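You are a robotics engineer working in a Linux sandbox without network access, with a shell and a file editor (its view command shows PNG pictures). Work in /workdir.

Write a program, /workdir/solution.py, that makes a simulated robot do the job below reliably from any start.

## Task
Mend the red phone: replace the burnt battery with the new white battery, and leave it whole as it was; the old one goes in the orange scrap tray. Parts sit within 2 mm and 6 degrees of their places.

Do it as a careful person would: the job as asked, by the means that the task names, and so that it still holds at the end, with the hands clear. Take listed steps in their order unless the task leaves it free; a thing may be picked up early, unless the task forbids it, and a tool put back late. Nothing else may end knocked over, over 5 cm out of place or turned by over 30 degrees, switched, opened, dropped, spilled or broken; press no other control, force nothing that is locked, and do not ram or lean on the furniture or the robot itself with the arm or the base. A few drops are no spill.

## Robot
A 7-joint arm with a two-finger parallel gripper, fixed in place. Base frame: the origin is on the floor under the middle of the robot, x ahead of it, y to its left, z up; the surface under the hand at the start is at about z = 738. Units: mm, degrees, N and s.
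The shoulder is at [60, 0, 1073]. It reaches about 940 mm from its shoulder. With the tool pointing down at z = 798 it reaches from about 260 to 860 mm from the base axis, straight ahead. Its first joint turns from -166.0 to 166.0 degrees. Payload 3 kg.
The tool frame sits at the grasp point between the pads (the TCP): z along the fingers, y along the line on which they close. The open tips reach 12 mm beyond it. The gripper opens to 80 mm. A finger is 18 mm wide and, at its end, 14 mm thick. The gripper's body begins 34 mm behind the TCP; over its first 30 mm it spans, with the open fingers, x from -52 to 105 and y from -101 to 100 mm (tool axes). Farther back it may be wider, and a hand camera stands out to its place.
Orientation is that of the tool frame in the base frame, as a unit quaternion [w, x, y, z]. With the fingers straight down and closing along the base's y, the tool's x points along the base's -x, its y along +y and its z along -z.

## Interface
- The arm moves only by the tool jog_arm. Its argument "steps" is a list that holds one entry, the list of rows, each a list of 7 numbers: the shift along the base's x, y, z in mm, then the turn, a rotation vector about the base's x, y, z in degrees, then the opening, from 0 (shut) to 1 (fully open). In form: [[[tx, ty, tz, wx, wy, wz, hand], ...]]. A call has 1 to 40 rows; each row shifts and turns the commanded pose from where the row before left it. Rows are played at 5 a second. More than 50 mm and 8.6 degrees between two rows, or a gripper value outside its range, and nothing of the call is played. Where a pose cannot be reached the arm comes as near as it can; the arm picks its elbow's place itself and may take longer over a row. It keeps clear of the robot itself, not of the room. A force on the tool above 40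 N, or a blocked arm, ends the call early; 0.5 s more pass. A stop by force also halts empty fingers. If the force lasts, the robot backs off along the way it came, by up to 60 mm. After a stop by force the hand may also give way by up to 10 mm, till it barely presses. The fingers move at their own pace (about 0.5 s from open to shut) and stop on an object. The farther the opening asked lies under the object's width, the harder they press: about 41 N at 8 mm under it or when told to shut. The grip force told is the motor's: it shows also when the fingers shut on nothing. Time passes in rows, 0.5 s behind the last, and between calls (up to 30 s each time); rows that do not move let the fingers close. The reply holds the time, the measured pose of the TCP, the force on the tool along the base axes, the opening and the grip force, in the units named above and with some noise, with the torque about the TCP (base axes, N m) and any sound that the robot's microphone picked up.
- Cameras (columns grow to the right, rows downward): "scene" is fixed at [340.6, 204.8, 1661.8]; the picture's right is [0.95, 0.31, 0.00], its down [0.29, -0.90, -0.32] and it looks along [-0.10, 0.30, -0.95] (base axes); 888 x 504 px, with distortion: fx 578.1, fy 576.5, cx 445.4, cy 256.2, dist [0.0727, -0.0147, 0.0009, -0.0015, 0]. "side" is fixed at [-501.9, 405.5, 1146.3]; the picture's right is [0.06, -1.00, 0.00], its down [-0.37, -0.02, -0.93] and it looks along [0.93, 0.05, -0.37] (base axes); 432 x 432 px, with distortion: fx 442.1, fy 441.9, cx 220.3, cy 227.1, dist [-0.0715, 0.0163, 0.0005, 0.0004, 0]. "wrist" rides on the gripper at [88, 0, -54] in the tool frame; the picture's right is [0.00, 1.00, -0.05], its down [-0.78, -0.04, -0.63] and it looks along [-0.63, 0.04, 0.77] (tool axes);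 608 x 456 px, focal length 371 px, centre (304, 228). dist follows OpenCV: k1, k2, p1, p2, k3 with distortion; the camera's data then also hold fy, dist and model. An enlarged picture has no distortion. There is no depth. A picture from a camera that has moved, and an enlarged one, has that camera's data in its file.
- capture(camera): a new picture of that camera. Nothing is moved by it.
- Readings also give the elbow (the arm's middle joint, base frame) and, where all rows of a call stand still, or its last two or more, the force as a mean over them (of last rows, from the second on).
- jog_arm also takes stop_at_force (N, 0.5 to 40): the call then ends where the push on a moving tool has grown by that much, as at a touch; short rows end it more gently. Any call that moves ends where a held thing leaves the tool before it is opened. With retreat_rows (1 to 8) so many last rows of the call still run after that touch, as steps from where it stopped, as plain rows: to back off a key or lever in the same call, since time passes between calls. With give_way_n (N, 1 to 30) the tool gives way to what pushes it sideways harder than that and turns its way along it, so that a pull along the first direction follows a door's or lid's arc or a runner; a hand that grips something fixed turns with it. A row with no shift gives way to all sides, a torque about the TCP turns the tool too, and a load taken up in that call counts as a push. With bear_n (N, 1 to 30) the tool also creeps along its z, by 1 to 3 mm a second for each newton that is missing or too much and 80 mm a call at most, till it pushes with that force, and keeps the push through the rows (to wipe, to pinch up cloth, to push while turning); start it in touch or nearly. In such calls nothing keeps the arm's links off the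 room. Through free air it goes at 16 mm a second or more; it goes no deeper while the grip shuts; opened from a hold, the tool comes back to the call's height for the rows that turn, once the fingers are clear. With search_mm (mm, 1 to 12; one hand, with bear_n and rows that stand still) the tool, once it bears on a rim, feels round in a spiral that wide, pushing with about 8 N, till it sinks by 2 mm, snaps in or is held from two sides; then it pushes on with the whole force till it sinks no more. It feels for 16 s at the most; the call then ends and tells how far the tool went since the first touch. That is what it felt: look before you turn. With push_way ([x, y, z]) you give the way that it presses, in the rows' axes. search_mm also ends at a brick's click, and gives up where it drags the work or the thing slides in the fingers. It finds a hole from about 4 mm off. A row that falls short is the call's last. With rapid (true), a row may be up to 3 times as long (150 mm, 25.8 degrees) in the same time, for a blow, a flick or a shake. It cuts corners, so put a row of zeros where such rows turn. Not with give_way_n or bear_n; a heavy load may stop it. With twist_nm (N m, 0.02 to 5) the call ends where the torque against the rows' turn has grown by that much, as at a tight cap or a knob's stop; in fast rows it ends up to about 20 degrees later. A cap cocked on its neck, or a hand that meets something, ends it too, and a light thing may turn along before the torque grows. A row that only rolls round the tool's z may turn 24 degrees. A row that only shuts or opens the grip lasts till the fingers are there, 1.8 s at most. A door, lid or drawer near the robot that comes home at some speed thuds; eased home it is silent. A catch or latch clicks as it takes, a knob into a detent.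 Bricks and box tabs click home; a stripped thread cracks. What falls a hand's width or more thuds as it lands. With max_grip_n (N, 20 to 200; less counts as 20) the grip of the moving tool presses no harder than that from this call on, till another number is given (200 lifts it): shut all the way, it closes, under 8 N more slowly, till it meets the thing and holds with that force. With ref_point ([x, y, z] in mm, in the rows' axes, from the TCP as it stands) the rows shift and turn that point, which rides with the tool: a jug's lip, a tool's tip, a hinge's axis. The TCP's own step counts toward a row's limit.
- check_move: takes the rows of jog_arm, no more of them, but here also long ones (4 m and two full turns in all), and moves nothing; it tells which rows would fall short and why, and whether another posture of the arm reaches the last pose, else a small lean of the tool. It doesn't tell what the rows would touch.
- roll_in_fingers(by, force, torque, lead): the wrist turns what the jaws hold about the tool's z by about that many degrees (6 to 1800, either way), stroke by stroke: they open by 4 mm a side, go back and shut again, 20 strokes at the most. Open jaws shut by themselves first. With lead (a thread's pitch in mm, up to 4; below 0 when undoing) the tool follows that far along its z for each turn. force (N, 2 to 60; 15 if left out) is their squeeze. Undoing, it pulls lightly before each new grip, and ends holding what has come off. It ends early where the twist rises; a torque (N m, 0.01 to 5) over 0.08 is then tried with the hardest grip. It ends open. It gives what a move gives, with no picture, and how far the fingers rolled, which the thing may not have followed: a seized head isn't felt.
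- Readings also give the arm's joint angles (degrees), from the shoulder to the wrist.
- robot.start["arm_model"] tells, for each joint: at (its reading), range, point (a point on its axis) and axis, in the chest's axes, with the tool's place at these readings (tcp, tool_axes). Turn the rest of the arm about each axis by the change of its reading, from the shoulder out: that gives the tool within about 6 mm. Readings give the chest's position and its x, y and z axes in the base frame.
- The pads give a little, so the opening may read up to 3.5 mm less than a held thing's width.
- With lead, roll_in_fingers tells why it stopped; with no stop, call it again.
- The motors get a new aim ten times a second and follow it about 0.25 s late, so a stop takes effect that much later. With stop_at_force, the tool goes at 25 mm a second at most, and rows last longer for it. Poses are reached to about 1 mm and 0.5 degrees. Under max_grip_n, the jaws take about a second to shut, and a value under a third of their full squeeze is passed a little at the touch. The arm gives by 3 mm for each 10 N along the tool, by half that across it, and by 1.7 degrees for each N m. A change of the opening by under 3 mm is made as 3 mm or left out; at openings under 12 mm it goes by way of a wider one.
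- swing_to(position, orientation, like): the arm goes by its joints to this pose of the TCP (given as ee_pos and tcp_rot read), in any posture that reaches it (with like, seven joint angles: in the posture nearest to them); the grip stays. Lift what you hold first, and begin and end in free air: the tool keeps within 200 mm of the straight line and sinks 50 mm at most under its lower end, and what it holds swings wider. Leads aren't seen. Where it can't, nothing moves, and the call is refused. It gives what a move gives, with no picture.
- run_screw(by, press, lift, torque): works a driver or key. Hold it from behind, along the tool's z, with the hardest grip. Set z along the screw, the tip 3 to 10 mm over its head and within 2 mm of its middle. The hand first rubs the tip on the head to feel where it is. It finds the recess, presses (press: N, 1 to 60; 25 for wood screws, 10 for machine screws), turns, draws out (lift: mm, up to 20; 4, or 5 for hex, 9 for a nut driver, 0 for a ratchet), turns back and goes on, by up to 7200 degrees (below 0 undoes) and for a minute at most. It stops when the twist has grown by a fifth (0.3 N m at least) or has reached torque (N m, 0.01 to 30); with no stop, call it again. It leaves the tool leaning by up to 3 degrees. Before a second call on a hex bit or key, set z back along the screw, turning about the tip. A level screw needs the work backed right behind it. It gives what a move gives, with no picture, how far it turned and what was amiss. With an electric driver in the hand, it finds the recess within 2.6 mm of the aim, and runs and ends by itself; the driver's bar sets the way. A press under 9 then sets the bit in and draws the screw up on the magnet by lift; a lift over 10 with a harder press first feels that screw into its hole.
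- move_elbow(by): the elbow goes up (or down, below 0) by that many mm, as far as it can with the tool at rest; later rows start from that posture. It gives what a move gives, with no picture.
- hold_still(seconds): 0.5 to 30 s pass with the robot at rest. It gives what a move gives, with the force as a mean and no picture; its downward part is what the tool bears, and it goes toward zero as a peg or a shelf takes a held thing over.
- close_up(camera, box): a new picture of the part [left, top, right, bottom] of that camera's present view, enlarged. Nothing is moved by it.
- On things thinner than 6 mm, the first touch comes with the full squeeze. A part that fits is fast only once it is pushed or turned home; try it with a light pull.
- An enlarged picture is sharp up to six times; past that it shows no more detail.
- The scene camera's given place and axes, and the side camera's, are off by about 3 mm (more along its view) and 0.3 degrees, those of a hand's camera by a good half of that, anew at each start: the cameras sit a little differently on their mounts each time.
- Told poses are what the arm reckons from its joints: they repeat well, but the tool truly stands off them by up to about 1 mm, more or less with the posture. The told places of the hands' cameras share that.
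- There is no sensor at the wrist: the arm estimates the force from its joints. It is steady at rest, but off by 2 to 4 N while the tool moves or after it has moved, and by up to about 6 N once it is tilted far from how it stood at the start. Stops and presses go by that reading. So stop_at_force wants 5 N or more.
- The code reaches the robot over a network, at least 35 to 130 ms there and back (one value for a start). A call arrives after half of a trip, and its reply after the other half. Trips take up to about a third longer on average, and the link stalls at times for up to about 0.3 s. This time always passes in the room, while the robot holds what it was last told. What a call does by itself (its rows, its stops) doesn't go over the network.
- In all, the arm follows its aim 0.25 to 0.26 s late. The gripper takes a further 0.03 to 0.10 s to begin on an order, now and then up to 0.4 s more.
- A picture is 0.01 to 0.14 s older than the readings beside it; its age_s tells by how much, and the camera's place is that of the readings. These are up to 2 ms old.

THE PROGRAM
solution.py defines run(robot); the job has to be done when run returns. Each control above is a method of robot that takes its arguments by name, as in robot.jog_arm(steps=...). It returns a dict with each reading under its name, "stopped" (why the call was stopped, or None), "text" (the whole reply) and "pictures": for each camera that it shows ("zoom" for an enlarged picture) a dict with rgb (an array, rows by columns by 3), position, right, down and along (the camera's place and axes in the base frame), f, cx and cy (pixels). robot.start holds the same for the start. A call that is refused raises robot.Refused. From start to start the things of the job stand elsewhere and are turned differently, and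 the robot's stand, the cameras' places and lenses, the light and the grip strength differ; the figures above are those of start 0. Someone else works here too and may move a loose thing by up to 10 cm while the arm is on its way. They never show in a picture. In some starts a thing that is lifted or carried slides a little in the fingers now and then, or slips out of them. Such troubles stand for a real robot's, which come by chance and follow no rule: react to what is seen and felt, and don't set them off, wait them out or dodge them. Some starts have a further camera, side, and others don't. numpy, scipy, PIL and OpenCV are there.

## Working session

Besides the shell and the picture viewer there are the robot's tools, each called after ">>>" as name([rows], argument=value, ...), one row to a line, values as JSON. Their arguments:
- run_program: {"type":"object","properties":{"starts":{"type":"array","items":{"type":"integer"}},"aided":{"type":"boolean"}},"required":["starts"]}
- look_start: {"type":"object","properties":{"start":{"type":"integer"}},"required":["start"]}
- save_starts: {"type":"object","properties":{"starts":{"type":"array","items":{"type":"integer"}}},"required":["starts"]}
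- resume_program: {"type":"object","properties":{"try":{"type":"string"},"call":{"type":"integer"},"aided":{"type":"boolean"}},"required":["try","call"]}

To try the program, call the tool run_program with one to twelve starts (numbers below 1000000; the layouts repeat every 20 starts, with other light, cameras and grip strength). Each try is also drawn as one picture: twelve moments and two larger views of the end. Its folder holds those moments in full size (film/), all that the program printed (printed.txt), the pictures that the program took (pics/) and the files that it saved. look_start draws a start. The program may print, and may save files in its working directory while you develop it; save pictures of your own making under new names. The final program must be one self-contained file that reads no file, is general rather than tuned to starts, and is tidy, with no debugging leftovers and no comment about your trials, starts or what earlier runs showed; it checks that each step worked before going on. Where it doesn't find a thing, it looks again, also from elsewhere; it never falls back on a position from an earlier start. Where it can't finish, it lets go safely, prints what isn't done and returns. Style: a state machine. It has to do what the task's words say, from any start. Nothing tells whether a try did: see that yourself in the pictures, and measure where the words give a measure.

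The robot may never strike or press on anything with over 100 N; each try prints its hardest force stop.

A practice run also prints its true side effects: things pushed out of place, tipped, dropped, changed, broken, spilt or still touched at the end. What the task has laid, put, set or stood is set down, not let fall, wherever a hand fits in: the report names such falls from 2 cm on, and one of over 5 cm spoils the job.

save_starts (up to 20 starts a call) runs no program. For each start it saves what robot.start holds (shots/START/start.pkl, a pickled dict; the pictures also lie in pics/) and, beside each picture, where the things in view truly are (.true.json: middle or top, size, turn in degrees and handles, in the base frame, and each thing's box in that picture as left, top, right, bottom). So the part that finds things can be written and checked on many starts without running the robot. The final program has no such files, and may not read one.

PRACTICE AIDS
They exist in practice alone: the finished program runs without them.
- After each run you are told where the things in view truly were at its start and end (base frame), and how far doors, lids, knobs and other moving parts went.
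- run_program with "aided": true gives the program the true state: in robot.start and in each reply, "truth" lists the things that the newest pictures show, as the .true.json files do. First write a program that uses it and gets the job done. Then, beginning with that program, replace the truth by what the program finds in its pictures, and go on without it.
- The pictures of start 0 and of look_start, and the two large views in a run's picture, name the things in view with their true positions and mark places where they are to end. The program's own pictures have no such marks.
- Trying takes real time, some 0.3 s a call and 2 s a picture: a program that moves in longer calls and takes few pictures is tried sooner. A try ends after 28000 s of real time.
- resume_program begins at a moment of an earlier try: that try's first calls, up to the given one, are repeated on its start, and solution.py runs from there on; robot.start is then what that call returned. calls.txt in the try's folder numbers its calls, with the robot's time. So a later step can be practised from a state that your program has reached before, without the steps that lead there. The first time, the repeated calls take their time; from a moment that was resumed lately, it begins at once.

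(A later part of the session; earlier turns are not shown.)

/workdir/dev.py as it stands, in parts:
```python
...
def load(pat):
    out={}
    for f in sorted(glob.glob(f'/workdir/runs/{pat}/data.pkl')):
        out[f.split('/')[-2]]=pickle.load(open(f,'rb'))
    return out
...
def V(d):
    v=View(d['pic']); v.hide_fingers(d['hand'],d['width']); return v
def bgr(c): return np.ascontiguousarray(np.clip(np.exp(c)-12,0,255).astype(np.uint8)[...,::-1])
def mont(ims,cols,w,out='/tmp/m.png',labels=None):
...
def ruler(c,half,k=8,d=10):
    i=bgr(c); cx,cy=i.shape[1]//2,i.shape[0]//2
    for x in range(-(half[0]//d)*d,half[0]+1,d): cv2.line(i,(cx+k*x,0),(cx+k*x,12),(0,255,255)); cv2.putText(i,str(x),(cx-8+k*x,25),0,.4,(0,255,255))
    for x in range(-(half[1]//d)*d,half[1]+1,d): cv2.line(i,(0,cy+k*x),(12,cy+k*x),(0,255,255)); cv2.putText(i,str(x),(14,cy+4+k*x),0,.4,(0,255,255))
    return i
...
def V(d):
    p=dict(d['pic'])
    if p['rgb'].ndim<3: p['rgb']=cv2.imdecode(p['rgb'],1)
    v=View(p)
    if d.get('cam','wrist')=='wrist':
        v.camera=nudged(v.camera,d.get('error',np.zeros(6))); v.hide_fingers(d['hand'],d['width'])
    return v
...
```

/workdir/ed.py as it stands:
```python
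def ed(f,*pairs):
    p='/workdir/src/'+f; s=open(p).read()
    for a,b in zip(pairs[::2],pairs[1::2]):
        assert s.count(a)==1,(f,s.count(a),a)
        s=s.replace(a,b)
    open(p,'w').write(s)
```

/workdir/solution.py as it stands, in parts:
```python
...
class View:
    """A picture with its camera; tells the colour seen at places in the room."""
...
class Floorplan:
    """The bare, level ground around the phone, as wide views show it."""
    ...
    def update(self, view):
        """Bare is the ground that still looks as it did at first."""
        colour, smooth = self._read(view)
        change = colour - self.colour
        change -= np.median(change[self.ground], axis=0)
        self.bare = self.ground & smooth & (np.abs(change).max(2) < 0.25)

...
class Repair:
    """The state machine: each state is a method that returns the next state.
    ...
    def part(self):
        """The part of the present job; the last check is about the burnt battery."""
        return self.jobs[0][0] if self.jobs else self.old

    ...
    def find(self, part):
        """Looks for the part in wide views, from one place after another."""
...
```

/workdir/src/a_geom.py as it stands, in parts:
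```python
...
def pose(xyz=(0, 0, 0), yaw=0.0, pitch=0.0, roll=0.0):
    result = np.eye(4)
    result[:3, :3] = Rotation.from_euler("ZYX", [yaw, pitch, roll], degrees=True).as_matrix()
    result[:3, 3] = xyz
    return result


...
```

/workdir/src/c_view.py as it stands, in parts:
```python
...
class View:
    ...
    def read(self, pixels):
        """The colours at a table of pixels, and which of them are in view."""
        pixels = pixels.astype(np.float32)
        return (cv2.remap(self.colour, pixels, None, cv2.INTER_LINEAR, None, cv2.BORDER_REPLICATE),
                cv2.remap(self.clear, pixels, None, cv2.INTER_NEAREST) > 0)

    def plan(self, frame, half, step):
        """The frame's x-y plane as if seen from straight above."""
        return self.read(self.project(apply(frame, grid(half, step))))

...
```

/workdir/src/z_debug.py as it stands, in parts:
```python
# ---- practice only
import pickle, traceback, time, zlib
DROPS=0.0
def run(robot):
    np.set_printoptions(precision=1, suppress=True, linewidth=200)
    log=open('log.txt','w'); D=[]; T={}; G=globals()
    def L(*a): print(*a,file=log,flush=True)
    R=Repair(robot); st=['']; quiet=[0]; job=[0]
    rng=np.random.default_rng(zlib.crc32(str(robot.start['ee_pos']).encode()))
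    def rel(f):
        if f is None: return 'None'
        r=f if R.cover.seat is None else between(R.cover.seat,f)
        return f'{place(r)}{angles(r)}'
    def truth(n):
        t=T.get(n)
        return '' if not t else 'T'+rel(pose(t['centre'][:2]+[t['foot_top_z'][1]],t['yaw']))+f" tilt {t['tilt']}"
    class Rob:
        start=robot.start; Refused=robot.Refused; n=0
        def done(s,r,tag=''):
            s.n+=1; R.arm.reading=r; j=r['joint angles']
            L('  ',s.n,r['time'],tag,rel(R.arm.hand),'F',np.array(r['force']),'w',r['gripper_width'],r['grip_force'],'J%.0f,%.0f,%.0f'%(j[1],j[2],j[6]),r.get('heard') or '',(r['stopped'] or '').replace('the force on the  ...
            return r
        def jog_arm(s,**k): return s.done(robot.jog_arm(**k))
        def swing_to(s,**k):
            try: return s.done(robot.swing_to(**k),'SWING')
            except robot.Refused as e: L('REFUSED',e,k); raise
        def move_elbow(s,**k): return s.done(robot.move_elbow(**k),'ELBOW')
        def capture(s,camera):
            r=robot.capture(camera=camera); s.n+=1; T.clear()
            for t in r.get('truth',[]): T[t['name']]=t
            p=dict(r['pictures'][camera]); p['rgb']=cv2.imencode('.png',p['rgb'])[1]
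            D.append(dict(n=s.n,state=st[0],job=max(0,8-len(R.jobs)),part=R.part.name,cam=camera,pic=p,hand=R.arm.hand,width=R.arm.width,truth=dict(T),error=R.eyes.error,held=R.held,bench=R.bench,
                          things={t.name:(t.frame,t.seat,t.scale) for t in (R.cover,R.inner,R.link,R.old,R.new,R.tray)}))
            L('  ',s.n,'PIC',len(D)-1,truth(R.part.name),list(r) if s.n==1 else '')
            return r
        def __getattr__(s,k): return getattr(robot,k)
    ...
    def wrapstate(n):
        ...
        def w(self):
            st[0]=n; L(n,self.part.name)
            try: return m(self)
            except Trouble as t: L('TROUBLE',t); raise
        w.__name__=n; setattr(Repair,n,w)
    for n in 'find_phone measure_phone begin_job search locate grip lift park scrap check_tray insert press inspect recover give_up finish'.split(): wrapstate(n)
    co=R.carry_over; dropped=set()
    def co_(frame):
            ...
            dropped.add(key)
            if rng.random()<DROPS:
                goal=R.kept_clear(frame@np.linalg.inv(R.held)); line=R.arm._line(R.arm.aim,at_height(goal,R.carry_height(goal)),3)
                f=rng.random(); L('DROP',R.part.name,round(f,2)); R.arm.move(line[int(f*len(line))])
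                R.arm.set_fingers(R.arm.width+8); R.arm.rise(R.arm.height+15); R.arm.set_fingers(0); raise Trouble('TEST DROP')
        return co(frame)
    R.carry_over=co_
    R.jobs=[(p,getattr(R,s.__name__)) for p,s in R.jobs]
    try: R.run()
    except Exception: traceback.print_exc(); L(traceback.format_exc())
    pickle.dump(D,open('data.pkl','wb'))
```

```bash
cd /workdir && n=$(grep -n "^TROUBLE" runs/035_start111/log.txt | head -1 | cut -d: -f1); sed -n "$((n+7)),$((n+52))p" runs/035_start111/log.txt | cut -c1-130 | tr -s ' '; cat > /tmp/a.py <<'E'
from dev import *
A=load('035_start104')['035_start104']; B=load('035_start111')['035_start111']
ims=[bgr(V(A[k]).colour) for k in (22,23,26,29)]+[bgr(V(B[k]).colour) for k in (33,34,36,37)]
mont(ims,4,460,labels=[22,23,26,29,33,34,36,37])
E
python3 -c "exec(open('/tmp/a.py').read())"
```

```text
 167 PIC 33 T[-175.1 -61.6 -26.2][93.4 0. 0. ] tilt 20 
 spot tray [1.0, 0.66] [174. 3. -5.5][78. 0. 0.] 0.1s
 fit tray 0.69 [175.5 5.2 -5.5][75.3 0. 0. ] s 0.953 0.0s
 spot link [0.97, 0.59] [-172. -64. -20.5][96. 0. 0.] 0.5s
locate orange ribbon link
 168 309.8 [-172. -64.2 19.4][95.8 -0. -0.3] F [-0.1 0.5 -1.4] w 80.2 0.1 J40,10,43 
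 169 PIC 34 T[-175.1 -61.6 -26.2][93.4 0. 0. ] tilt 20 
 170 311.2 [-137.2 -61. 19.5][95.8 -0. -0.3] F [ 0.4 0.9 -0.2] w 80.2 0.2 J37,10,41 
 171 PIC 35 T[-175.1 -61.6 -26.2][93.4 0. 0. ] tilt 20 
 sight link 0.94 [-174.9 -61.3 -28.5][94.2 0.2 18.7] s 0.978 0.3s
 172 312.9 [-177.7 -23.8 19.3][94.1 0.2 5.7] F [-1.4 0.9 -0.4] w 38.0 0.0 J44,13,38 
 173 317.6 [-178.3 -23.4 -26.8][94.1 0.2 5.7] F [-0.5 1.1 0.7] w 0.0 24.8 J49,12,38 stopped in row 21: touch; the comman
 174 318.8 [-178.1 -23.4 -27.2][94.1 0.1 5.9] F [0.2 2. 3.4] w 0.0 24.5 J49,12,38 
grip orange ribbon link
 175 319.9 [-177.6 -24.1 -21.2][94.1 0.2 5.7] F [0.5 1.6 0.3] w 0.0 25.2 J48,12,38 
 176 321.3 [-177.6 -24.1 -21.2][94.1 0.2 5.7] F [0.4 1.6 0.4] w 20.9 0.1 J48,12,38 
 177 322.4 [-178.5 -23.3 -21.1][94.1 0.2 5.7] F [0.6 1.5 0.2] w 20.9 0.1 J49,12,38 
 178 323.6 [-177.7 -22.5 -21.1][94.1 0.2 5.7] F [0.3 1.1 0.7] w 20.9 0.1 J49,12,38 
 179 324.8 [-176.8 -23.2 -21.3][94.1 0.2 5.7] F [0.1 0.5 0.5] w 20.9 0.0 J48,12,38 
 180 325.9 [-177.7 -23.8 -21.2][94.1 0.2 5.7] F [0.1 0.9 0.3] w 20.9 0.1 J48,12,38 
 181 330.5 [-178.4 -23.3 -30.5][94.1 -0.1 6. ] F [-0.7 -1.4 2.2] w 20.9 0.1 J50,12,38 stopped in row 20: touch; the comman
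 182 331.8 [-178.5 -23.6 -29.7][94.1 0.3 5.8] F [-1.9 0.4 2.3] w 2.3 42.1 J50,12,38 
TROUBLE the fingers shut to 2.3 mm
recover orange ribbon link
 183 332.9 [-178.1 -23.6 -29.9][94.2 -0. 5.6] F [-1.6 -0.1 1.7] w 10.3 0.2 J50,12,39 
 184 334.7 [-177.7 -23.6 11.4][94.2 -0.1 5.4] F [-0.2 0.2 -0.8] w 10.3 0.1 J45,13,39 
begin_job orange ribbon link
locate orange ribbon link
 185 335.9 [-177.7 -23.6 11.2][94.2 -0.1 5.4] F [-0.3 0.1 -0.9] w 10.3 0.0 J45,13,39 
 186 341.6 [-175.1 -61.5 12. ][-85.9 0. -0.1] F [-0.6 -0.5 -1.8] w 80.2 0.2 J51,42,-115 
 187 PIC 36 T[-174.2 -71.4 -21.2][95.4 0. 0. ] tilt 90 
 188 343.1 [-141.8 -59.4 11.9][-85.9 0. -0.1] F [-0.6 -0.3 0.9] w 80.2 0.0 J49,42,-116 
 189 PIC 37 T[-174.2 -71.4 -21.2][95.4 0. 0. ] tilt 90 
 sight link 0.00 None s 1.000 1.0s
TROUBLE it is not where it was
recover orange ribbon link
 190 345.4 [-141.9 -59.4 21.9][-85.9 0. -0.1] F [-0.4 0.7 -2.5] w 80.2 0.2 J48,43,-117 
begin_job orange ribbon link
search orange ribbon link
 191 346.5 [-142.1 -59.6 31.9][-85.9 0. -0.1] F [-0.7 0.4 -0.6] w 80.2 0.1 J47,43,-117 
 192 349.7 [-141.6 -59.5 163.4][-85.9 0. -0.1] F [-0.4 -0.6 -0.8] w 80.2 0.2 J34,54,-123 
 193 353.8 SWING [-12. -50. 283.5][95.2 22.6 2.5] F [-1.7 0.5 -0.2] w 80.2 0.0 J18,21,23 
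 194 355.0 [-12.6 -49.8 283.4][95.3 22.6 2.5] F [-0.9 0.2 0.3] w 80.2 0.0 J18,21,23 
 195 PIC 38 T[-174.2 -71.4 -21.2][95.4 0. 0. ] tilt 90 
 spot tray [1.0, 0.66] [174. 6. -5.5][78. 0. 0.] 0.1s
 fit tray 0.68 [175.7 5.4 -5.5][75.3 0. 0. ] s 0.953 0.0s
```

View /tmp/m.png

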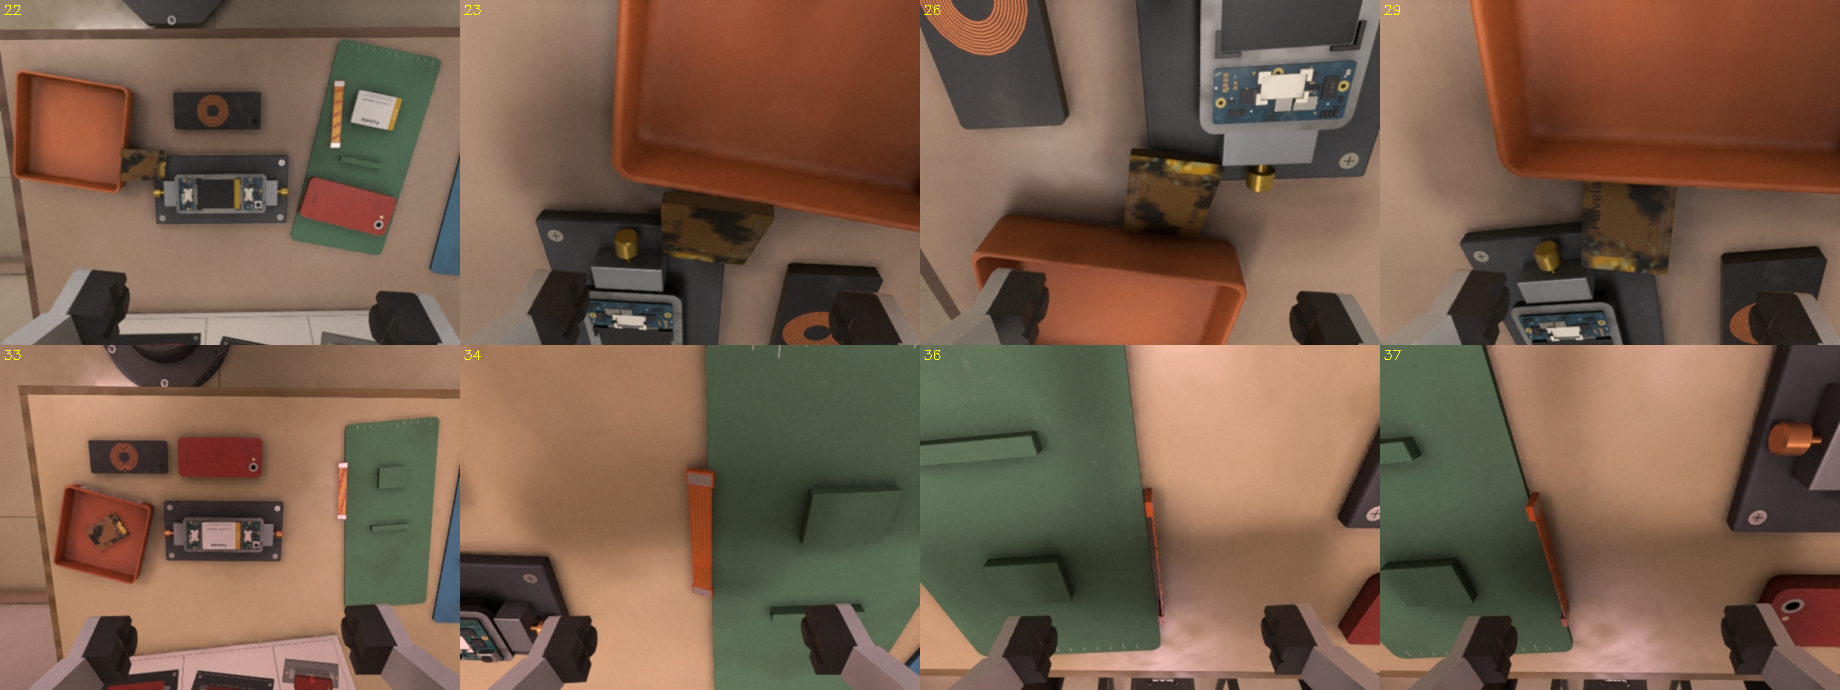

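```bash
cd /workdir && sed -n 100,104p runs/035_start104/calls.txt | cut -c1-150; cat runs/034_start56/calls.txt | cut -c1-80; cat > /tmp/a.py <<'E'
from ed import ed
ed('z_debug.py','''DROPS=0.0
''','''DROPS=1.0
RESUME=None
MOST_SETBACKS=4
''','''    rng=np.random''','''    def keep(n):
        names={id(getattr(R,k)):k for k in 'cover inner link old new tray'.split()}
        th={k:{a:b for a,b in vars(getattr(R,k)).items() if a in('scale','frame','seat','seated','lost')} for k in names.values()}
        fs=R.old.first_sight
        pickle.dump(dict(start=START,th=th,fs=fs and (vars(fs[0]),fs[1]),jobs=[(names[id(p)],s.__name__) for p,s in R.jobs],bench=R.bench,held=R.held,error=R.eyes.error,aim=R.arm.aim,opening=R.arm.opening,first=first[0]),open(f'state{n}.pkl','wb'))
    first=[None]; fi=Floorplan.__init__
    def fi_(s,view,bench): first[0]=vars(view); fi(s,view,bench)
    Floorplan.__init__=fi_
    def mk(d): v=View.__new__(View); vars(v).update(d); return v
    if RESUME:
        for k,d in S['th'].items(): vars(getattr(R,k)).update(d)
        if S['fs']: R.old.first_sight=(mk(S['fs'][0]),S['fs'][1])
        R.jobs=[(getattr(R,p),getattr(R,s)) for p,s in S['jobs']]; R.bench,R.held,R.eyes.error=S['bench'],S['held'],S['error']
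        R.arm.reading=robot.start; R.arm.aim=R.arm.hand; R.arm.opening=S['opening']; R.floorplan=Floorplan(mk(S['first']),R.bench)
    rng=np.random''','''    R=Repair(robot); st''','''    S=RESUME and pickle.load(open(RESUME,'rb')); START=S['start'] if S else robot.start
    G['print']=lambda *a,**k: builtins.print(*a,**{'file':log,**k})
    R=Repair(type('S',(),dict(start=START))); st''','import pickle,','import builtins, pickle,','start=robot.start; Refused','start=START; Refused',
'''            except robot.Refused as e: L('REFUSED',e,k); raise''','''            except robot.Refused as e: s.n+=1; L('REFUSED',e,k); raise''',
'''L('TROUBLE',t); raise''','''
                L('TROUBLE',t)
                if 'DROP' in str(t) or 'left the tool' in str(t): keep(R.robot.n); L('KEPT',R.robot.n)
                raise''','''    try: R.run()
''','''    if RESUME:
        R.find_phone=R.recover; R.jobs=R.jobs[:1]; R.finish=lambda: L('RESUMED JOB DONE'); dropped=type('A',(),dict(__contains__=lambda s,k:True))()
    try: R.run()
''','''    pickle.dump(D,''','''    builtins.print('left',len(R.jobs))
    pickle.dump(D,''')
E
python3 -c "exec(open('/tmp/a.py').read())"; cat src/*.py > solution.py; python3 -m py_compile solution.py
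```

```text
100 188.0 s capture
101 189.9 s jog_arm
102 192.0 s jog_arm
103 193.2 s jog_arm
104 194.3 s jog_arm
1 0.1 s capture
2 0.8 s capture
3 4.3 s swing_to
4 6.3 s swing_to
5 11.9 s swing_to
6 13.8 s swing_to
7 15.0 s jog_arm
8 15.1 s capture
```

```bash
cd /workdir && sed -i "s/except robot.Refused as e: s.n+=1; L/except robot.Refused as e: L/" src/z_debug.py && cat src/*.py > solution.py
cat > drops.py <<'E'
import sys,glob,re
for f in sorted(glob.glob(f'/workdir/runs/{sys.argv[1]}_*/log.txt')):
    L=open(f).read().split('\n'); ks=[i for i,l in enumerate(L) if l.startswith('KEPT')]
    ok=0
    for a,b in zip(ks,ks[1:]+[len(L)]):
        seg=L[a:b]; part=[l for l in seg if l.startswith(('recover','give_up'))][0].split()
        pic=[l for l in seg if ' PIC ' in l and 'T[' in l]
        tr=[l[8:] for l in seg if l.startswith('TROUBLE') and 'DROP' not in l]
        tl=[l.split()[-1] for l in pic]; bad=any('give_up' in l or 'Traceback' in l for l in seg)
        if not tr and not bad and (not tl or int(tl[0])<int(sys.argv[2]) if len(sys.argv)>2 else int(tl[0])<4): ok+=1; continue
        print(f.split('/')[-2][-3:],seg[0].split()[1],part[1],re.sub(' +',' ',pic[0][pic[0].find('PIC'):]).replace(' 0. 0. ]',']').replace(' 0. 0.]',']') if pic else 'unseen','|',','.join(t.split()[-1] if 'mm' not in t else t.split()[-2] for t in tr),'FAIL' if bad else '')
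    print('   ',f.split('/')[-2],'easy',ok)
E
```

```text
(no output)
```

>>> run_program(starts=[112,113,114,115,116,117,118,119,120,121,122,123], aided=true)

```text
start 112: the program ran to its end; ended at 182 s after 97 calls; force stops 0; side effects: none; picture: runs/036_start112/film.png
truly, at the start (base frame, mm): white battery middle [386.0, 460.0, 746.0], turned 109.0 degrees; red back cover middle [490.0, 305.0, 762.0], turned -85.0 degrees; scrap top [447.0, 108.0, 737.0], turned -64.0 degrees; green parts mat middle [441.0, 471.0, 739.0], turned -82.0 degrees; red buzzer motor middle [346.0, 708.0, 747.0], turned -81.0 degrees; camera module middle [417.0, 703.0, 748.0], turned -81.0 degrees
truly, at the end (base frame, mm): white battery middle [386.0, 460.0, 746.0], turned 109.0 degrees; black inner cover middle [490.0, 305.0, 762.0], turned -85.0 degrees; red back cover middle [449.0, 304.0, 754.0], turned -85.0 degrees; scrap top [447.0, 108.0, 737.0], turned -64.0 degrees; green parts mat middle [441.0, 471.0, 739.0], turned -82.0 degrees; orange scrap tray middle [447.0, 108.0, 748.0], turned -64.0 degrees; leaflet middle [788.0, 335.0, 858.0], turned -100.0 degrees; gold aerial block middle [494.0, 690.0, 747.0], turned -81.0 degrees; camera module middle [417.0, 703.0, 748.0], turned -81.0 degrees; red buzzer motor middle [346.0, 708.0, 747.0], turned -81.0 degrees
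left 8

start 113: the program ran to its end; ended at 154 s after 81 calls; force stops 0; side effects: none; picture: runs/036_start113/film.png
truly, at the start (base frame, mm): white battery middle [145.0, 590.0, 754.0], turned 120.0 degrees; red back cover middle [349.0, 558.0, 771.0], turned -41.0 degrees; scrap top [418.0, 400.0, 745.0], turned -56.0 degrees; orange scrap tray middle [418.0, 400.0, 756.0], turned -56.0 degrees
truly, at the end (base frame, mm): white battery middle [145.0, 590.0, 754.0], turned 120.0 degrees; black inner cover middle [349.0, 558.0, 771.0], turned -41.0 degrees; red back cover middle [268.0, 479.0, 747.0], turned -41.0 degrees; scrap top [418.0, 400.0, 745.0], turned -56.0 degrees; orange scrap tray middle [418.0, 400.0, 756.0], turned -56.0 degrees
left 8

start 114: the program ran to its end; ended at 200 s after 100 calls; force stops 0; side effects: none; picture: runs/036_start114/film.png
truly, at the start (base frame, mm): white battery middle [74.0, 598.0, 754.0], turned -38.0 degrees; red back cover middle [283.0, 528.0, 770.0], turned -45.0 degrees; scrap top [426.0, 403.0, 745.0], turned -44.0 degrees; green parts mat middle [122.0, 640.0, 746.0], turned -43.0 degrees
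truly, at the end (base frame, mm): white battery middle [74.0, 598.0, 754.0], turned -38.0 degrees; black inner cover middle [283.0, 528.0, 770.0], turned -45.0 degrees; red back cover middle [270.0, 593.0, 762.0], turned -33.0 degrees; green parts mat middle [122.0, 640.0, 746.0], turned -43.0 degrees; leaflet middle [480.0, 736.0, 865.0], turned -46.0 degrees; orange scrap tray middle [426.0, 403.0, 755.0], turned -44.0 degrees; gold aerial block middle [22.0, 807.0, 754.0], turned -57.0 degrees; narrow blue board middle [74.0, 862.0, 754.0], turned -57.0 degrees; camera module middle [-53.0, 788.0, 755.0], turned -57.0 degrees; square shield can middle [-12.0, 860.0, 753.0], turned -57.0 degrees; blue parts mat middle [-45.0, 843.0, 747.0], turned -57.0 degrees; red buzzer motor middle [-120.0, 764.0, 755.0], turned -57.0 degrees; teal charging board middle [20.0, 947.0, 754.0], turned -57.0 degrees; long shield can middle [-48.0, 916.0, 753.0], turned -57.0 degrees; orange flex link middle [-104.0, 868.0, 754.0], turned -57.0 degrees
left 8

start 115: the program ran to its end; ended at 177 s after 107 calls; force stops 0; side effects: none; picture: runs/036_start115/film.png
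truly, at the start (base frame, mm): white battery middle [54.0, 667.0, 754.0], turned -49.0 degrees; red back cover middle [291.0, 565.0, 768.0], turned -46.0 degrees; scrap top [452.0, 478.0, 745.0], turned -34.0 degrees; orange scrap tray middle [452.0, 478.0, 755.0], turned -34.0 degrees
truly, at the end (base frame, mm): white battery middle [54.0, 667.0, 754.0], turned -49.0 degrees; black inner cover middle [291.0, 565.0, 768.0], turned -46.0 degrees; red back cover middle [247.0, 519.0, 752.0], turned -51.0 degrees; scrap top [452.0, 478.0, 745.0], turned -34.0 degrees; orange scrap tray middle [452.0, 478.0, 755.0], turned -34.0 degrees; green parts mat middle [111.0, 703.0, 746.0], turned -59.0 degrees; leaflet middle [536.0, 723.0, 872.0], turned -48.0 degrees; gold aerial block middle [62.0, 846.0, 753.0], turned -63.0 degrees; narrow blue board middle [117.0, 894.0, 753.0], turned -63.0 degrees; camera module middle [-10.0, 833.0, 755.0], turned -63.0 degrees
left 8

start 116: the program ran to its end; ended at 277 s after 157 calls; force stops 0; side effects: none; picture: runs/036_start116/film.png
truly, at the start (base frame, mm): white battery middle [70.0, 533.0, 750.0], turned -11.0 degrees; red back cover middle [238.0, 477.0, 765.0], turned -45.0 degrees; scrap top [281.0, 300.0, 741.0], turned -4.0 degrees; green parts mat middle [108.0, 590.0, 742.0], turned -32.0 degrees; red buzzer motor middle [-161.0, 681.0, 749.0], turned -45.0 degrees; camera module middle [-104.0, 717.0, 750.0], turned -45.0 degrees; gold aerial block middle [-37.0, 750.0, 749.0], turned -45.0 degrees
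truly, at the end (base frame, mm): white battery middle [70.0, 533.0, 750.0], turned -11.0 degrees; orange ribbon link middle [240.0, 475.0, 765.0], turned -45.0 degrees; black inner cover middle [183.0, 428.0, 741.0], turned -45.0 degrees; red back cover middle [357.0, 484.0, 742.0], turned -45.0 degrees; burnt battery middle [240.0, 475.0, 763.0], turned -45.0 degrees; scrap top [281.0, 300.0, 741.0], turned -4.0 degrees; orange scrap tray middle [281.0, 300.0, 753.0], turned -4.0 degrees; green parts mat middle [108.0, 590.0, 742.0], turned -32.0 degrees; leaflet middle [437.0, 701.0, 868.0], turned -56.0 degrees; gold aerial block middle [-37.0, 750.0, 749.0], turned -45.0 degrees; camera module middle [-104.0, 717.0, 750.0], turned -45.0 degrees; narrow blue board middle [0.0, 814.0, 749.0], turned -45.0 degrees; red buzzer motor middle [-161.0, 681.0, 749.0], turned -45.0 degrees
left 7

start 117: the program ran to its end; ended at 328 s after 171 calls; force stops 0; side effects: none; picture: runs/036_start117/film.png
truly, at the start (base frame, mm): white battery middle [43.0, 597.0, 750.0], turned 164.0 degrees; red back cover middle [264.0, 503.0, 765.0], turned -46.0 degrees; scrap top [376.0, 357.0, 741.0], turned -56.0 degrees; green parts mat middle [85.0, 636.0, 742.0], turned -48.0 degrees; orange scrap tray middle [376.0, 357.0, 751.0], turned -56.0 degrees; camera module middle [4.0, 786.0, 751.0], turned -46.0 degrees; red buzzer motor middle [-52.0, 755.0, 751.0], turned -46.0 degrees; gold aerial block middle [68.0, 814.0, 750.0], turned -46.0 degrees; leaflet middle [483.0, 663.0, 865.0], turned -48.0 degrees; narrow blue board middle [102.0, 874.0, 750.0], turned -46.0 degrees; blue parts mat middle [-2.0, 839.0, 743.0], turned -46.0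 degrees; square shield can middle [24.0, 860.0, 749.0], turned -46.0 degrees
truly, at the end (base frame, mm): white battery middle [43.0, 597.0, 750.0], turned 164.0 degrees; orange ribbon link middle [214.0, 455.0, 738.0], turned -52.0 degrees; black inner cover middle [135.0, 679.0, 744.0], turned -46.0 degrees; red back cover middle [259.0, 306.0, 742.0], turned -61.0 degrees; burnt battery middle [266.0, 501.0, 764.0], turned -46.0 degrees; scrap top [376.0, 357.0, 741.0], turned -56.0 degrees; orange scrap tray middle [376.0, 357.0, 751.0], turned -56.0 degrees; green parts mat middle [85.0, 636.0, 742.0], turned -48.0 degrees; leaflet middle [483.0, 663.0, 865.0], turned -48.0 degrees; gold aerial block middle [68.0, 814.0, 750.0], turned -46.0 degrees; camera module middle [4.0, 786.0, 751.0], turned -46.0 degrees; red buzzer motor middle [-52.0, 755.0, 751.0], turned -46.0 degrees
left 6

start 118: the program ran to its end; ended at 349 s after 181 calls; force stops 1, the hardest at 40 N; side effects: none; picture: runs/036_start118/film.png
truly, at the start (base frame, mm): white battery middle [218.0, 646.0, 752.0], turned 110.0 degrees; red back cover middle [397.0, 521.0, 768.0], turned -49.0 degrees; scrap top [543.0, 388.0, 743.0], turned -51.0 degrees
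truly, at the end (base frame, mm): white battery middle [218.0, 646.0, 752.0], turned 110.0 degrees; orange ribbon link middle [399.0, 519.0, 769.0], turned -49.0 degrees; black inner cover middle [344.0, 469.0, 743.0], turned -49.0 degrees; red back cover middle [422.0, 341.0, 744.0], turned -64.0 degrees; burnt battery middle [399.0, 519.0, 767.0], turned -49.0 degrees; scrap top [543.0, 388.0, 743.0], turned -51.0 degrees; orange scrap tray middle [543.0, 388.0, 753.0], turned -51.0 degrees; green parts mat middle [257.0, 699.0, 744.0], turned -39.0 degrees; leaflet middle [652.0, 679.0, 868.0], turned -41.0 degrees; camera module middle [103.0, 787.0, 753.0], turned -40.0 degrees; gold aerial block middle [167.0, 828.0, 751.0], turned -40.0 degrees; red buzzer motor middle [47.0, 745.0, 752.0], turned -40.0 degrees
left 7

start 119: the program ran to its end; ended at 795 s after 444 calls; force stops 1, the hardest at 40 N; side effects: none; picture: runs/036_start119/film.png
truly, at the start (base frame, mm): white battery middle [67.0, 584.0, 758.0], turned -13.0 degrees; red back cover middle [234.0, 539.0, 774.0], turned -38.0 degrees; scrap top [361.0, 416.0, 749.0], turned -41.0 degrees; orange scrap tray middle [361.0, 416.0, 759.0], turned -41.0 degrees
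truly, at the end (base frame, mm): white battery middle [236.0, 537.0, 773.0], turned -38.0 degrees; orange ribbon link middle [136.0, 644.0, 750.0], turned 82.0 degrees; black inner cover middle [163.0, 456.0, 749.0], turned -36.0 degrees; red back cover middle [295.0, 310.0, 750.0], turned -23.0 degrees; burnt battery middle [307.0, 491.0, 764.0], turned -41.0 degrees; scrap top [361.0, 415.0, 749.0], turned -41.0 degrees; orange scrap tray middle [361.0, 415.0, 759.0], turned -41.0 degrees; green parts mat middle [87.0, 647.0, 750.0], turned -19.0 degrees; leaflet middle [438.0, 722.0, 871.0], turned -38.0 degrees; gold aerial block middle [-48.0, 784.0, 757.0], turned -50.0 degrees; narrow blue board middle [-8.0, 842.0, 757.0], turned -50.0 degrees; camera module middle [-116.0, 760.0, 758.0], turned -50.0 degrees
left 5

start 120: the program ran to its end; ended at 172 s after 97 calls; force stops 0; side effects: none; picture: runs/036_start120/film.png
truly, at the start (base frame, mm): white battery middle [88.0, 589.0, 751.0], turned 123.0 degrees; red back cover middle [272.0, 558.0, 766.0], turned -39.0 degrees; scrap top [388.0, 396.0, 742.0], turned -40.0 degrees; red buzzer motor middle [-62.0, 711.0, 752.0], turned -21.0 degrees; white headphone jack middle [-135.0, 739.0, 752.0], turned -21.0 degrees; green parts mat middle [130.0, 639.0, 743.0], turned -40.0 degrees; camera module middle [-22.0, 770.0, 752.0], turned -21.0 degrees
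truly, at the end (base frame, mm): white battery middle [88.0, 589.0, 751.0], turned 123.0 degrees; orange ribbon link middle [275.0, 556.0, 767.0], turned -39.0 degrees; black inner cover middle [268.0, 546.0, 768.0], turned -32.0 degrees; red back cover middle [290.0, 622.0, 749.0], turned -37.0 degrees; burnt battery middle [275.0, 556.0, 765.0], turned -38.0 degrees; scrap top [388.0, 396.0, 742.0], turned -40.0 degrees; green parts mat middle [130.0, 639.0, 743.0], turned -40.0 degrees; leaflet middle [472.0, 769.0, 867.0], turned -29.0 degrees; orange scrap tray middle [388.0, 396.0, 752.0], turned -40.0 degrees; gold aerial block middle [28.0, 832.0, 751.0], turned -21.0 degrees; camera module middle [-22.0, 770.0, 752.0], turned -21.0 degrees; red buzzer motor middle [-62.0, 711.0, 752.0], turned -21.0 degrees; narrow blue board middle [38.0, 909.0, 750.0], turned -21.0 degrees; square shield can middle [-30.0, 855.0, 750.0], turned -21.0 degrees; blue parts mat middle [-47.0, 821.0, 743.0], turned -21.0 degrees
left 8

start 121: the program ran to its end; ended at 669 s after 364 calls; force stops 0; side effects: none; picture: runs/036_start121/film.png
truly, at the start (base frame, mm): white battery middle [55.0, 666.0, 752.0], turned -36.0 degrees; red back cover middle [245.0, 630.0, 767.0], turned -38.0 degrees; scrap top [389.0, 516.0, 742.0], turned -39.0 degrees; orange scrap tray middle [389.0, 516.0, 754.0], turned -39.0 degrees
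truly, at the end (base frame, mm): white battery middle [247.0, 629.0, 766.0], turned -38.0 degrees; orange ribbon link middle [132.0, 642.0, 740.0], turned 67.0 degrees; black inner cover middle [315.0, 714.0, 742.0], turned -39.0 degrees; red back cover middle [281.0, 440.0, 744.0], turned -53.0 degrees; burnt battery middle [372.0, 545.0, 745.0], turned -37.0 degrees; scrap top [389.0, 516.0, 743.0], turned -39.0 degrees; green parts mat middle [77.0, 724.0, 744.0], turned -26.0 degrees; gold aerial block middle [-26.0, 867.0, 750.0], turned -39.0 degrees; camera module middle [-91.0, 824.0, 752.0], turned -39.0 degrees; orange scrap tray middle [389.0, 516.0, 754.0], turned -39.0 degrees; narrow blue board middle [6.0, 936.0, 750.0], turned -39.0 degrees; red buzzer motor middle [-147.0, 781.0, 751.0], turned -39.0 degrees; square shield can middle [-74.0, 906.0, 750.0], turned -39.0 degrees; blue parts mat middle [-100.0, 879.0, 743.0], turned -39.0 degrees; leaflet middle [463.0, 856.0, 863.0], turned -42.0 degrees; orange flex link middle [-163.0, 883.0, 750.0], turned -39.0 degrees
left 3

start 122: the program ran to its end; ended at 176 s after 100 calls; force stops 0; side effects: none; picture: runs/036_start122/film.png
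truly, at the start (base frame, mm): white battery middle [527.0, 360.0, 758.0], turned 69.0 degrees; red back cover middle [608.0, 164.0, 774.0], turned -90.0 degrees; scrap top [494.0, 36.0, 749.0], turned -87.0 degrees; orange scrap tray middle [494.0, 36.0, 760.0], turned -87.0 degrees; green parts mat middle [592.0, 348.0, 751.0], turned -100.0 degrees
truly, at the end (base frame, mm): white battery middle [527.0, 360.0, 758.0], turned 69.0 degrees; black inner cover middle [608.0, 164.0, 774.0], turned -90.0 degrees; red back cover middle [540.0, 162.0, 756.0], turned -86.0 degrees; scrap top [494.0, 36.0, 749.0], turned -87.0 degrees; orange scrap tray middle [494.0, 36.0, 760.0], turned -87.0 degrees; green parts mat middle [592.0, 348.0, 751.0], turned -100.0 degrees; leaflet middle [874.0, 141.0, 871.0], turned -87.0 degrees; camera module middle [609.0, 550.0, 760.0], turned -83.0 degrees; red buzzer motor middle [546.0, 557.0, 760.0], turned -83.0 degrees; gold aerial block middle [677.0, 536.0, 759.0], turned -83.0 degrees
left 8

start 123: the program ran to its end; ended at 273 s after 148 calls; force stops 0; side effects: none; picture: runs/036_start123/film.png
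truly, at the start (base frame, mm): white battery middle [130.0, 670.0, 758.0], turned -59.0 degrees; red back cover middle [327.0, 518.0, 774.0], turned -51.0 degrees; scrap top [458.0, 383.0, 749.0], turned -51.0 degrees; green parts mat middle [183.0, 698.0, 750.0], turned -60.0 degrees; red buzzer motor middle [-8.0, 781.0, 759.0], turned -51.0 degrees; camera module middle [55.0, 812.0, 760.0], turned -51.0 degrees
truly, at the end (base frame, mm): white battery middle [130.0, 670.0, 758.0], turned -59.0 degrees; orange ribbon link middle [329.0, 516.0, 775.0], turned -51.0 degrees; black inner cover middle [249.0, 488.0, 749.0], turned -45.0 degrees; red back cover middle [292.0, 350.0, 751.0], turned -36.0 degrees; burnt battery middle [329.0, 516.0, 773.0], turned -51.0 degrees; scrap top [458.0, 383.0, 749.0], turned -51.0 degrees; green parts mat middle [183.0, 698.0, 750.0], turned -60.0 degrees; orange scrap tray middle [458.0, 383.0, 760.0], turned -51.0 degrees; leaflet middle [551.0, 671.0, 872.0], turned -53.0 degrees; gold aerial block middle [127.0, 841.0, 758.0], turned -51.0 degrees; camera module middle [55.0, 812.0, 760.0], turned -51.0 degrees; red buzzer motor middle [-8.0, 781.0, 759.0], turned -51.0 degrees; narrow blue board middle [173.0, 901.0, 758.0], turned -51.0 degrees; blue parts mat middle [58.0, 867.0, 751.0], turned -51.0 degrees; square shield can middle [89.0, 888.0, 758.0], turned -51.0 degrees
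left 7
```

```bash
cd /workdir && python3 drops.py 036; grep -B3 -h "^TROUBLE stopped" runs/036_start11[89]/log.txt | cut -c1-150 | tr -s ' '; cat > /tmp/a.py <<'E'
from dev import *
import subprocess
R=load('036_*'); ims=[];lab=[]
for l in subprocess.getoutput('python3 drops.py 036').split('\n'):
    if 'FAIL' in l or l.count(',')>1:
        w=l.split(); D=R['036_start'+w[0]]; k=int(w[4]); d=[e for e in D[k:] if e['state']=='locate'][0]
        ims.append(bgr(V(d).colour)[30:400,80:530]); lab.append(w[0]+' '+w[1])
mont(ims,5,340,labels=lab)
E
python3 -c "exec(open('/tmp/a.py').read())"
```

```text
112 35 red PIC 10 T[ -4. -43.3 6.6][-2.3] tilt 37  | something,something,something,something FAIL
    036_start112 easy 0
113 35 red PIC 10 T[ -8.9 -112.8 -24.2][0.4] tilt 180  | was,was,anywhere,anywhere FAIL
    036_start113 easy 0
114 47 red PIC 12 T[-54.5 38.7 7.2][8.5] tilt 37  | something,something,something FAIL
    036_start114 easy 0
115 35 red PIC 10 T[ 4.1 -64.3 -11. ][-4.5] tilt 11  | something,something,something,something FAIL
    036_start115 easy 0
116 35 red PIC 10 T[ -2.6 -92.9 -22.7][-1.9] tilt 0  | something 
116 98 black PIC 21 T[ -4.1 -73.1 -25.7][0.1] tilt 0  | something,something,something,something FAIL
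    036_start116 easy 0
117 80 black PIC 18 T[-94.4 16. 4. ][-2.1] tilt 15  |  
117 126 orange PIC 26 T[ -0.4 -69.5 -31. ][-6.1] tilt 180  | was,was,was,was FAIL
    036_start117 easy 1
118 35 red PIC 10 T[ 5.1 -97.4 -24.9][1.7] tilt 0  | something,something,something 
118 123 black PIC 27 T[ 3.6 -74.8 -28.9][-0.3] tilt 0  | something,something,something,something FAIL
    036_start118 easy 0
119 37 red PIC 10 T[ 11.2 -101.1 -24.2][7.5] tilt 0  | seen,it 
119 118 black PIC 25 T[-91.5 28.1 5.8][2.5] tilt 17  |  
119 165 orange PIC 33 T[-44.5 -34.2 6.8][52.5] tilt 30  | seen,something 
119 241 burnt PIC 47 T[87.7 8.3 3.8][-2.5] tilt 38  | anywhere 
119 273 white PIC 55 T[-152.7 -65.3 -19.2][24.5] tilt 0  | stop),fingers FAIL
    036_start119 easy 0
120 35 red PIC 10 T[-25.5 59.3 -9.6][3.2] tilt 13  | something,something,something,something FAIL
    036_start120 easy 0
121 35 red PIC 10 T[ 3.8 -99.7 -24.4][0.5] tilt 0  | tool 
121 107 black PIC 24 T[ -0.4 -86.5 -16.4][25.5] tilt 7  |  
121 154 orange PIC 32 T[-130.5 -17.5 -28.4][105.5] tilt 0  | tool 
121 226 white PIC 45 T[-79.6 -57.5 -15.4][-28.5] tilt 14  | something,tool 
121 325 orange PIC 61 T[-103.8 -63.9 -27.4][105.5] tilt 15  | something,0.0,seen FAIL
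    036_start121 easy 2
122 35 red PIC 10 T[ 1.5 -67.3 -12.2][3.2] tilt 11  | something,something,something,something FAIL
    036_start122 easy 0
123 35 red PIC 10 T[ 7.7 -74.1 -13.5][5.3] tilt 10  |  
123 83 black PIC 18 T[-25.5 -82.1 -27.5][6.3] tilt 0  | something,something,something,something FAIL
    036_start123 easy 0
 365 660.7 [ 2.9 0.5 -3.5][179.8 -0.4 -0.4] F [-1.3 -3.5 27.9] w 0.0 23.0 J33,22,-53 
 366 661.9 [ 3. 0.5 -3.5][179.8 -0.5 -0.3] F [-2. -5.3 32.7] w 0.0 23.7 J33,22,-53 
 367 664.3 [ 4. -1.8 -3.3][179.8 0. 0.1] F [ 0.3 0.3 -0.4] w 0.0 0.1 J33,22,-52 stopped in row 9: the force on the tool passed its 
TROUBLE stopped in row 9: the force on the tool passed its limit at 40 N (the readings are from after the stop)
```

View /tmp/m.png

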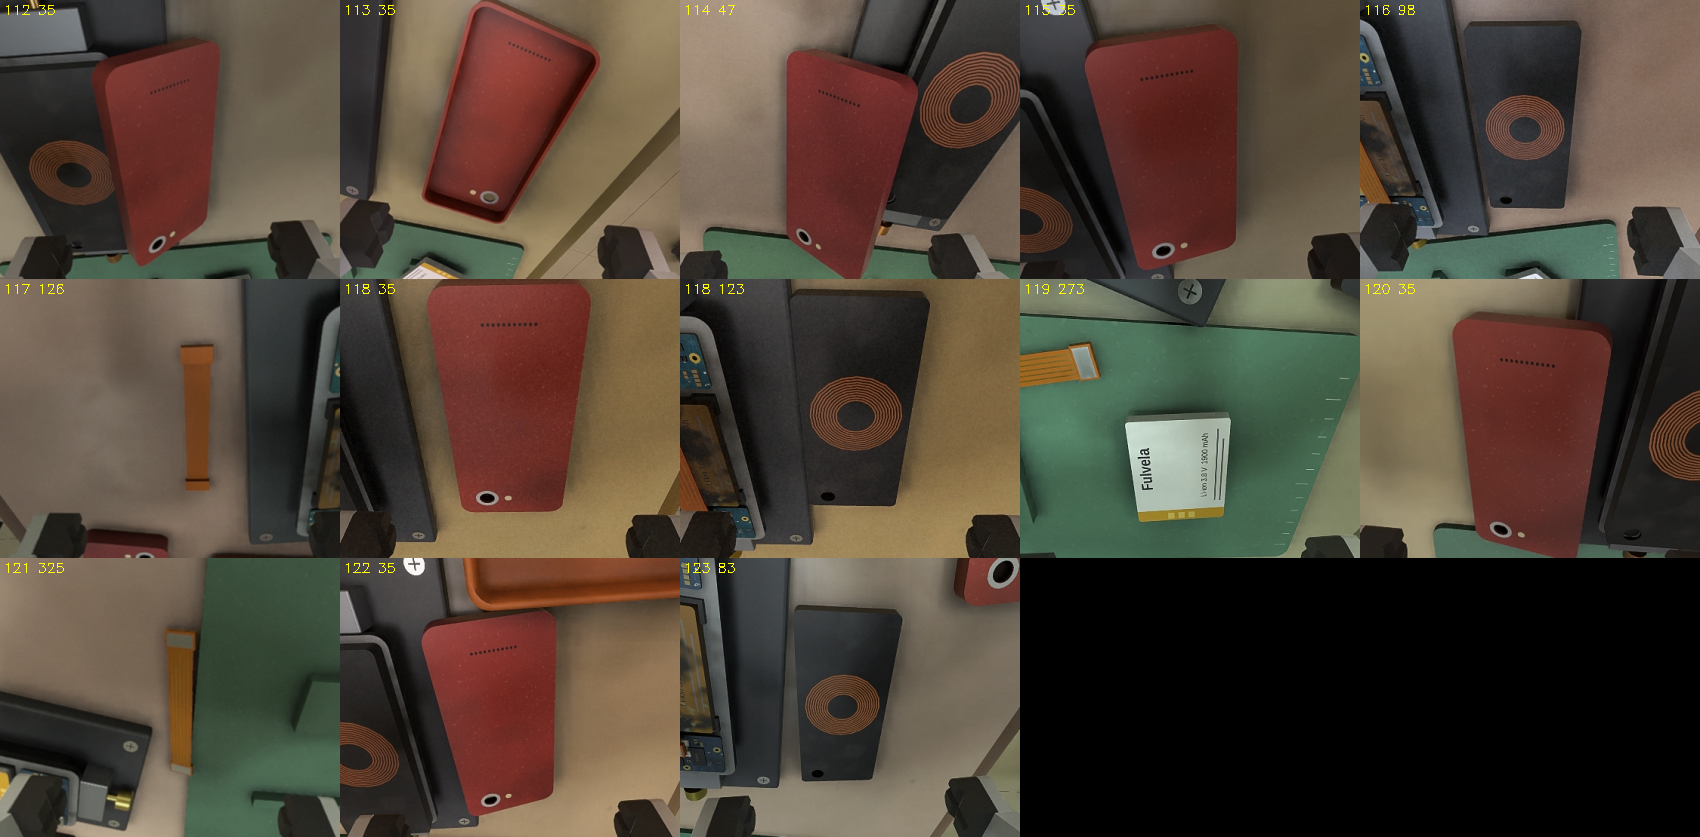

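```bash
cd /workdir
sed -n '/KEPT 273/,$p' runs/036_start119/log.txt | grep -A45 "^insert" | head -50 | cut -c1-110 | tr -s ' ' | grep -v "^ [0-9]* [0-9.]* \[" ; cat > /tmp/a.py <<'E'
from dev import *
ims=[]
for r in ('036_start112','036_start118'):
  D=load(r)[r]; seat=D[8]['things']['red back cover'][1]; print(r,D[8]['things']['red back cover'][2])
  for z in (-21.5,-9):
    c=[V(dict(D[k],error=D[8]['error'])).plan(seat@pose((0,0,z)),(115,65),1/3.) for k in (3,4,5,7)]
    g=np.dstack([np.where(s,x.mean(2),3) for x,s in (c[0],c[2],c[3])]); ims.append(ruler(g+.5,(115,65),3,20))
mont(ims,2,690)
E
python3 -c "exec(open('/tmp/a.py').read())"
```

```text
insert white battery
 292 PIC 59 T[ 0.7 0.4 18.8][0.5 0. 0. ] tilt 5 
 check_hold [-3.5 0. 6.9][-179.9 5.2 0.3] True 0.5s
 lay white battery 6.7 0.0s
 lay white battery 6.6 0.0s
 lay white battery 5.9 0.0s
 lay white battery 5.8 0.0s
 lay white battery 5.8 0.0s
 lay white battery 5.7 0.0s
--
insert white battery
 384 PIC 63 T[ 1.5 1.1 19.8][0.5 0. 0. ] tilt 8 
036_start112 0.9829649999842904
036_start118 1.037324242451252
```

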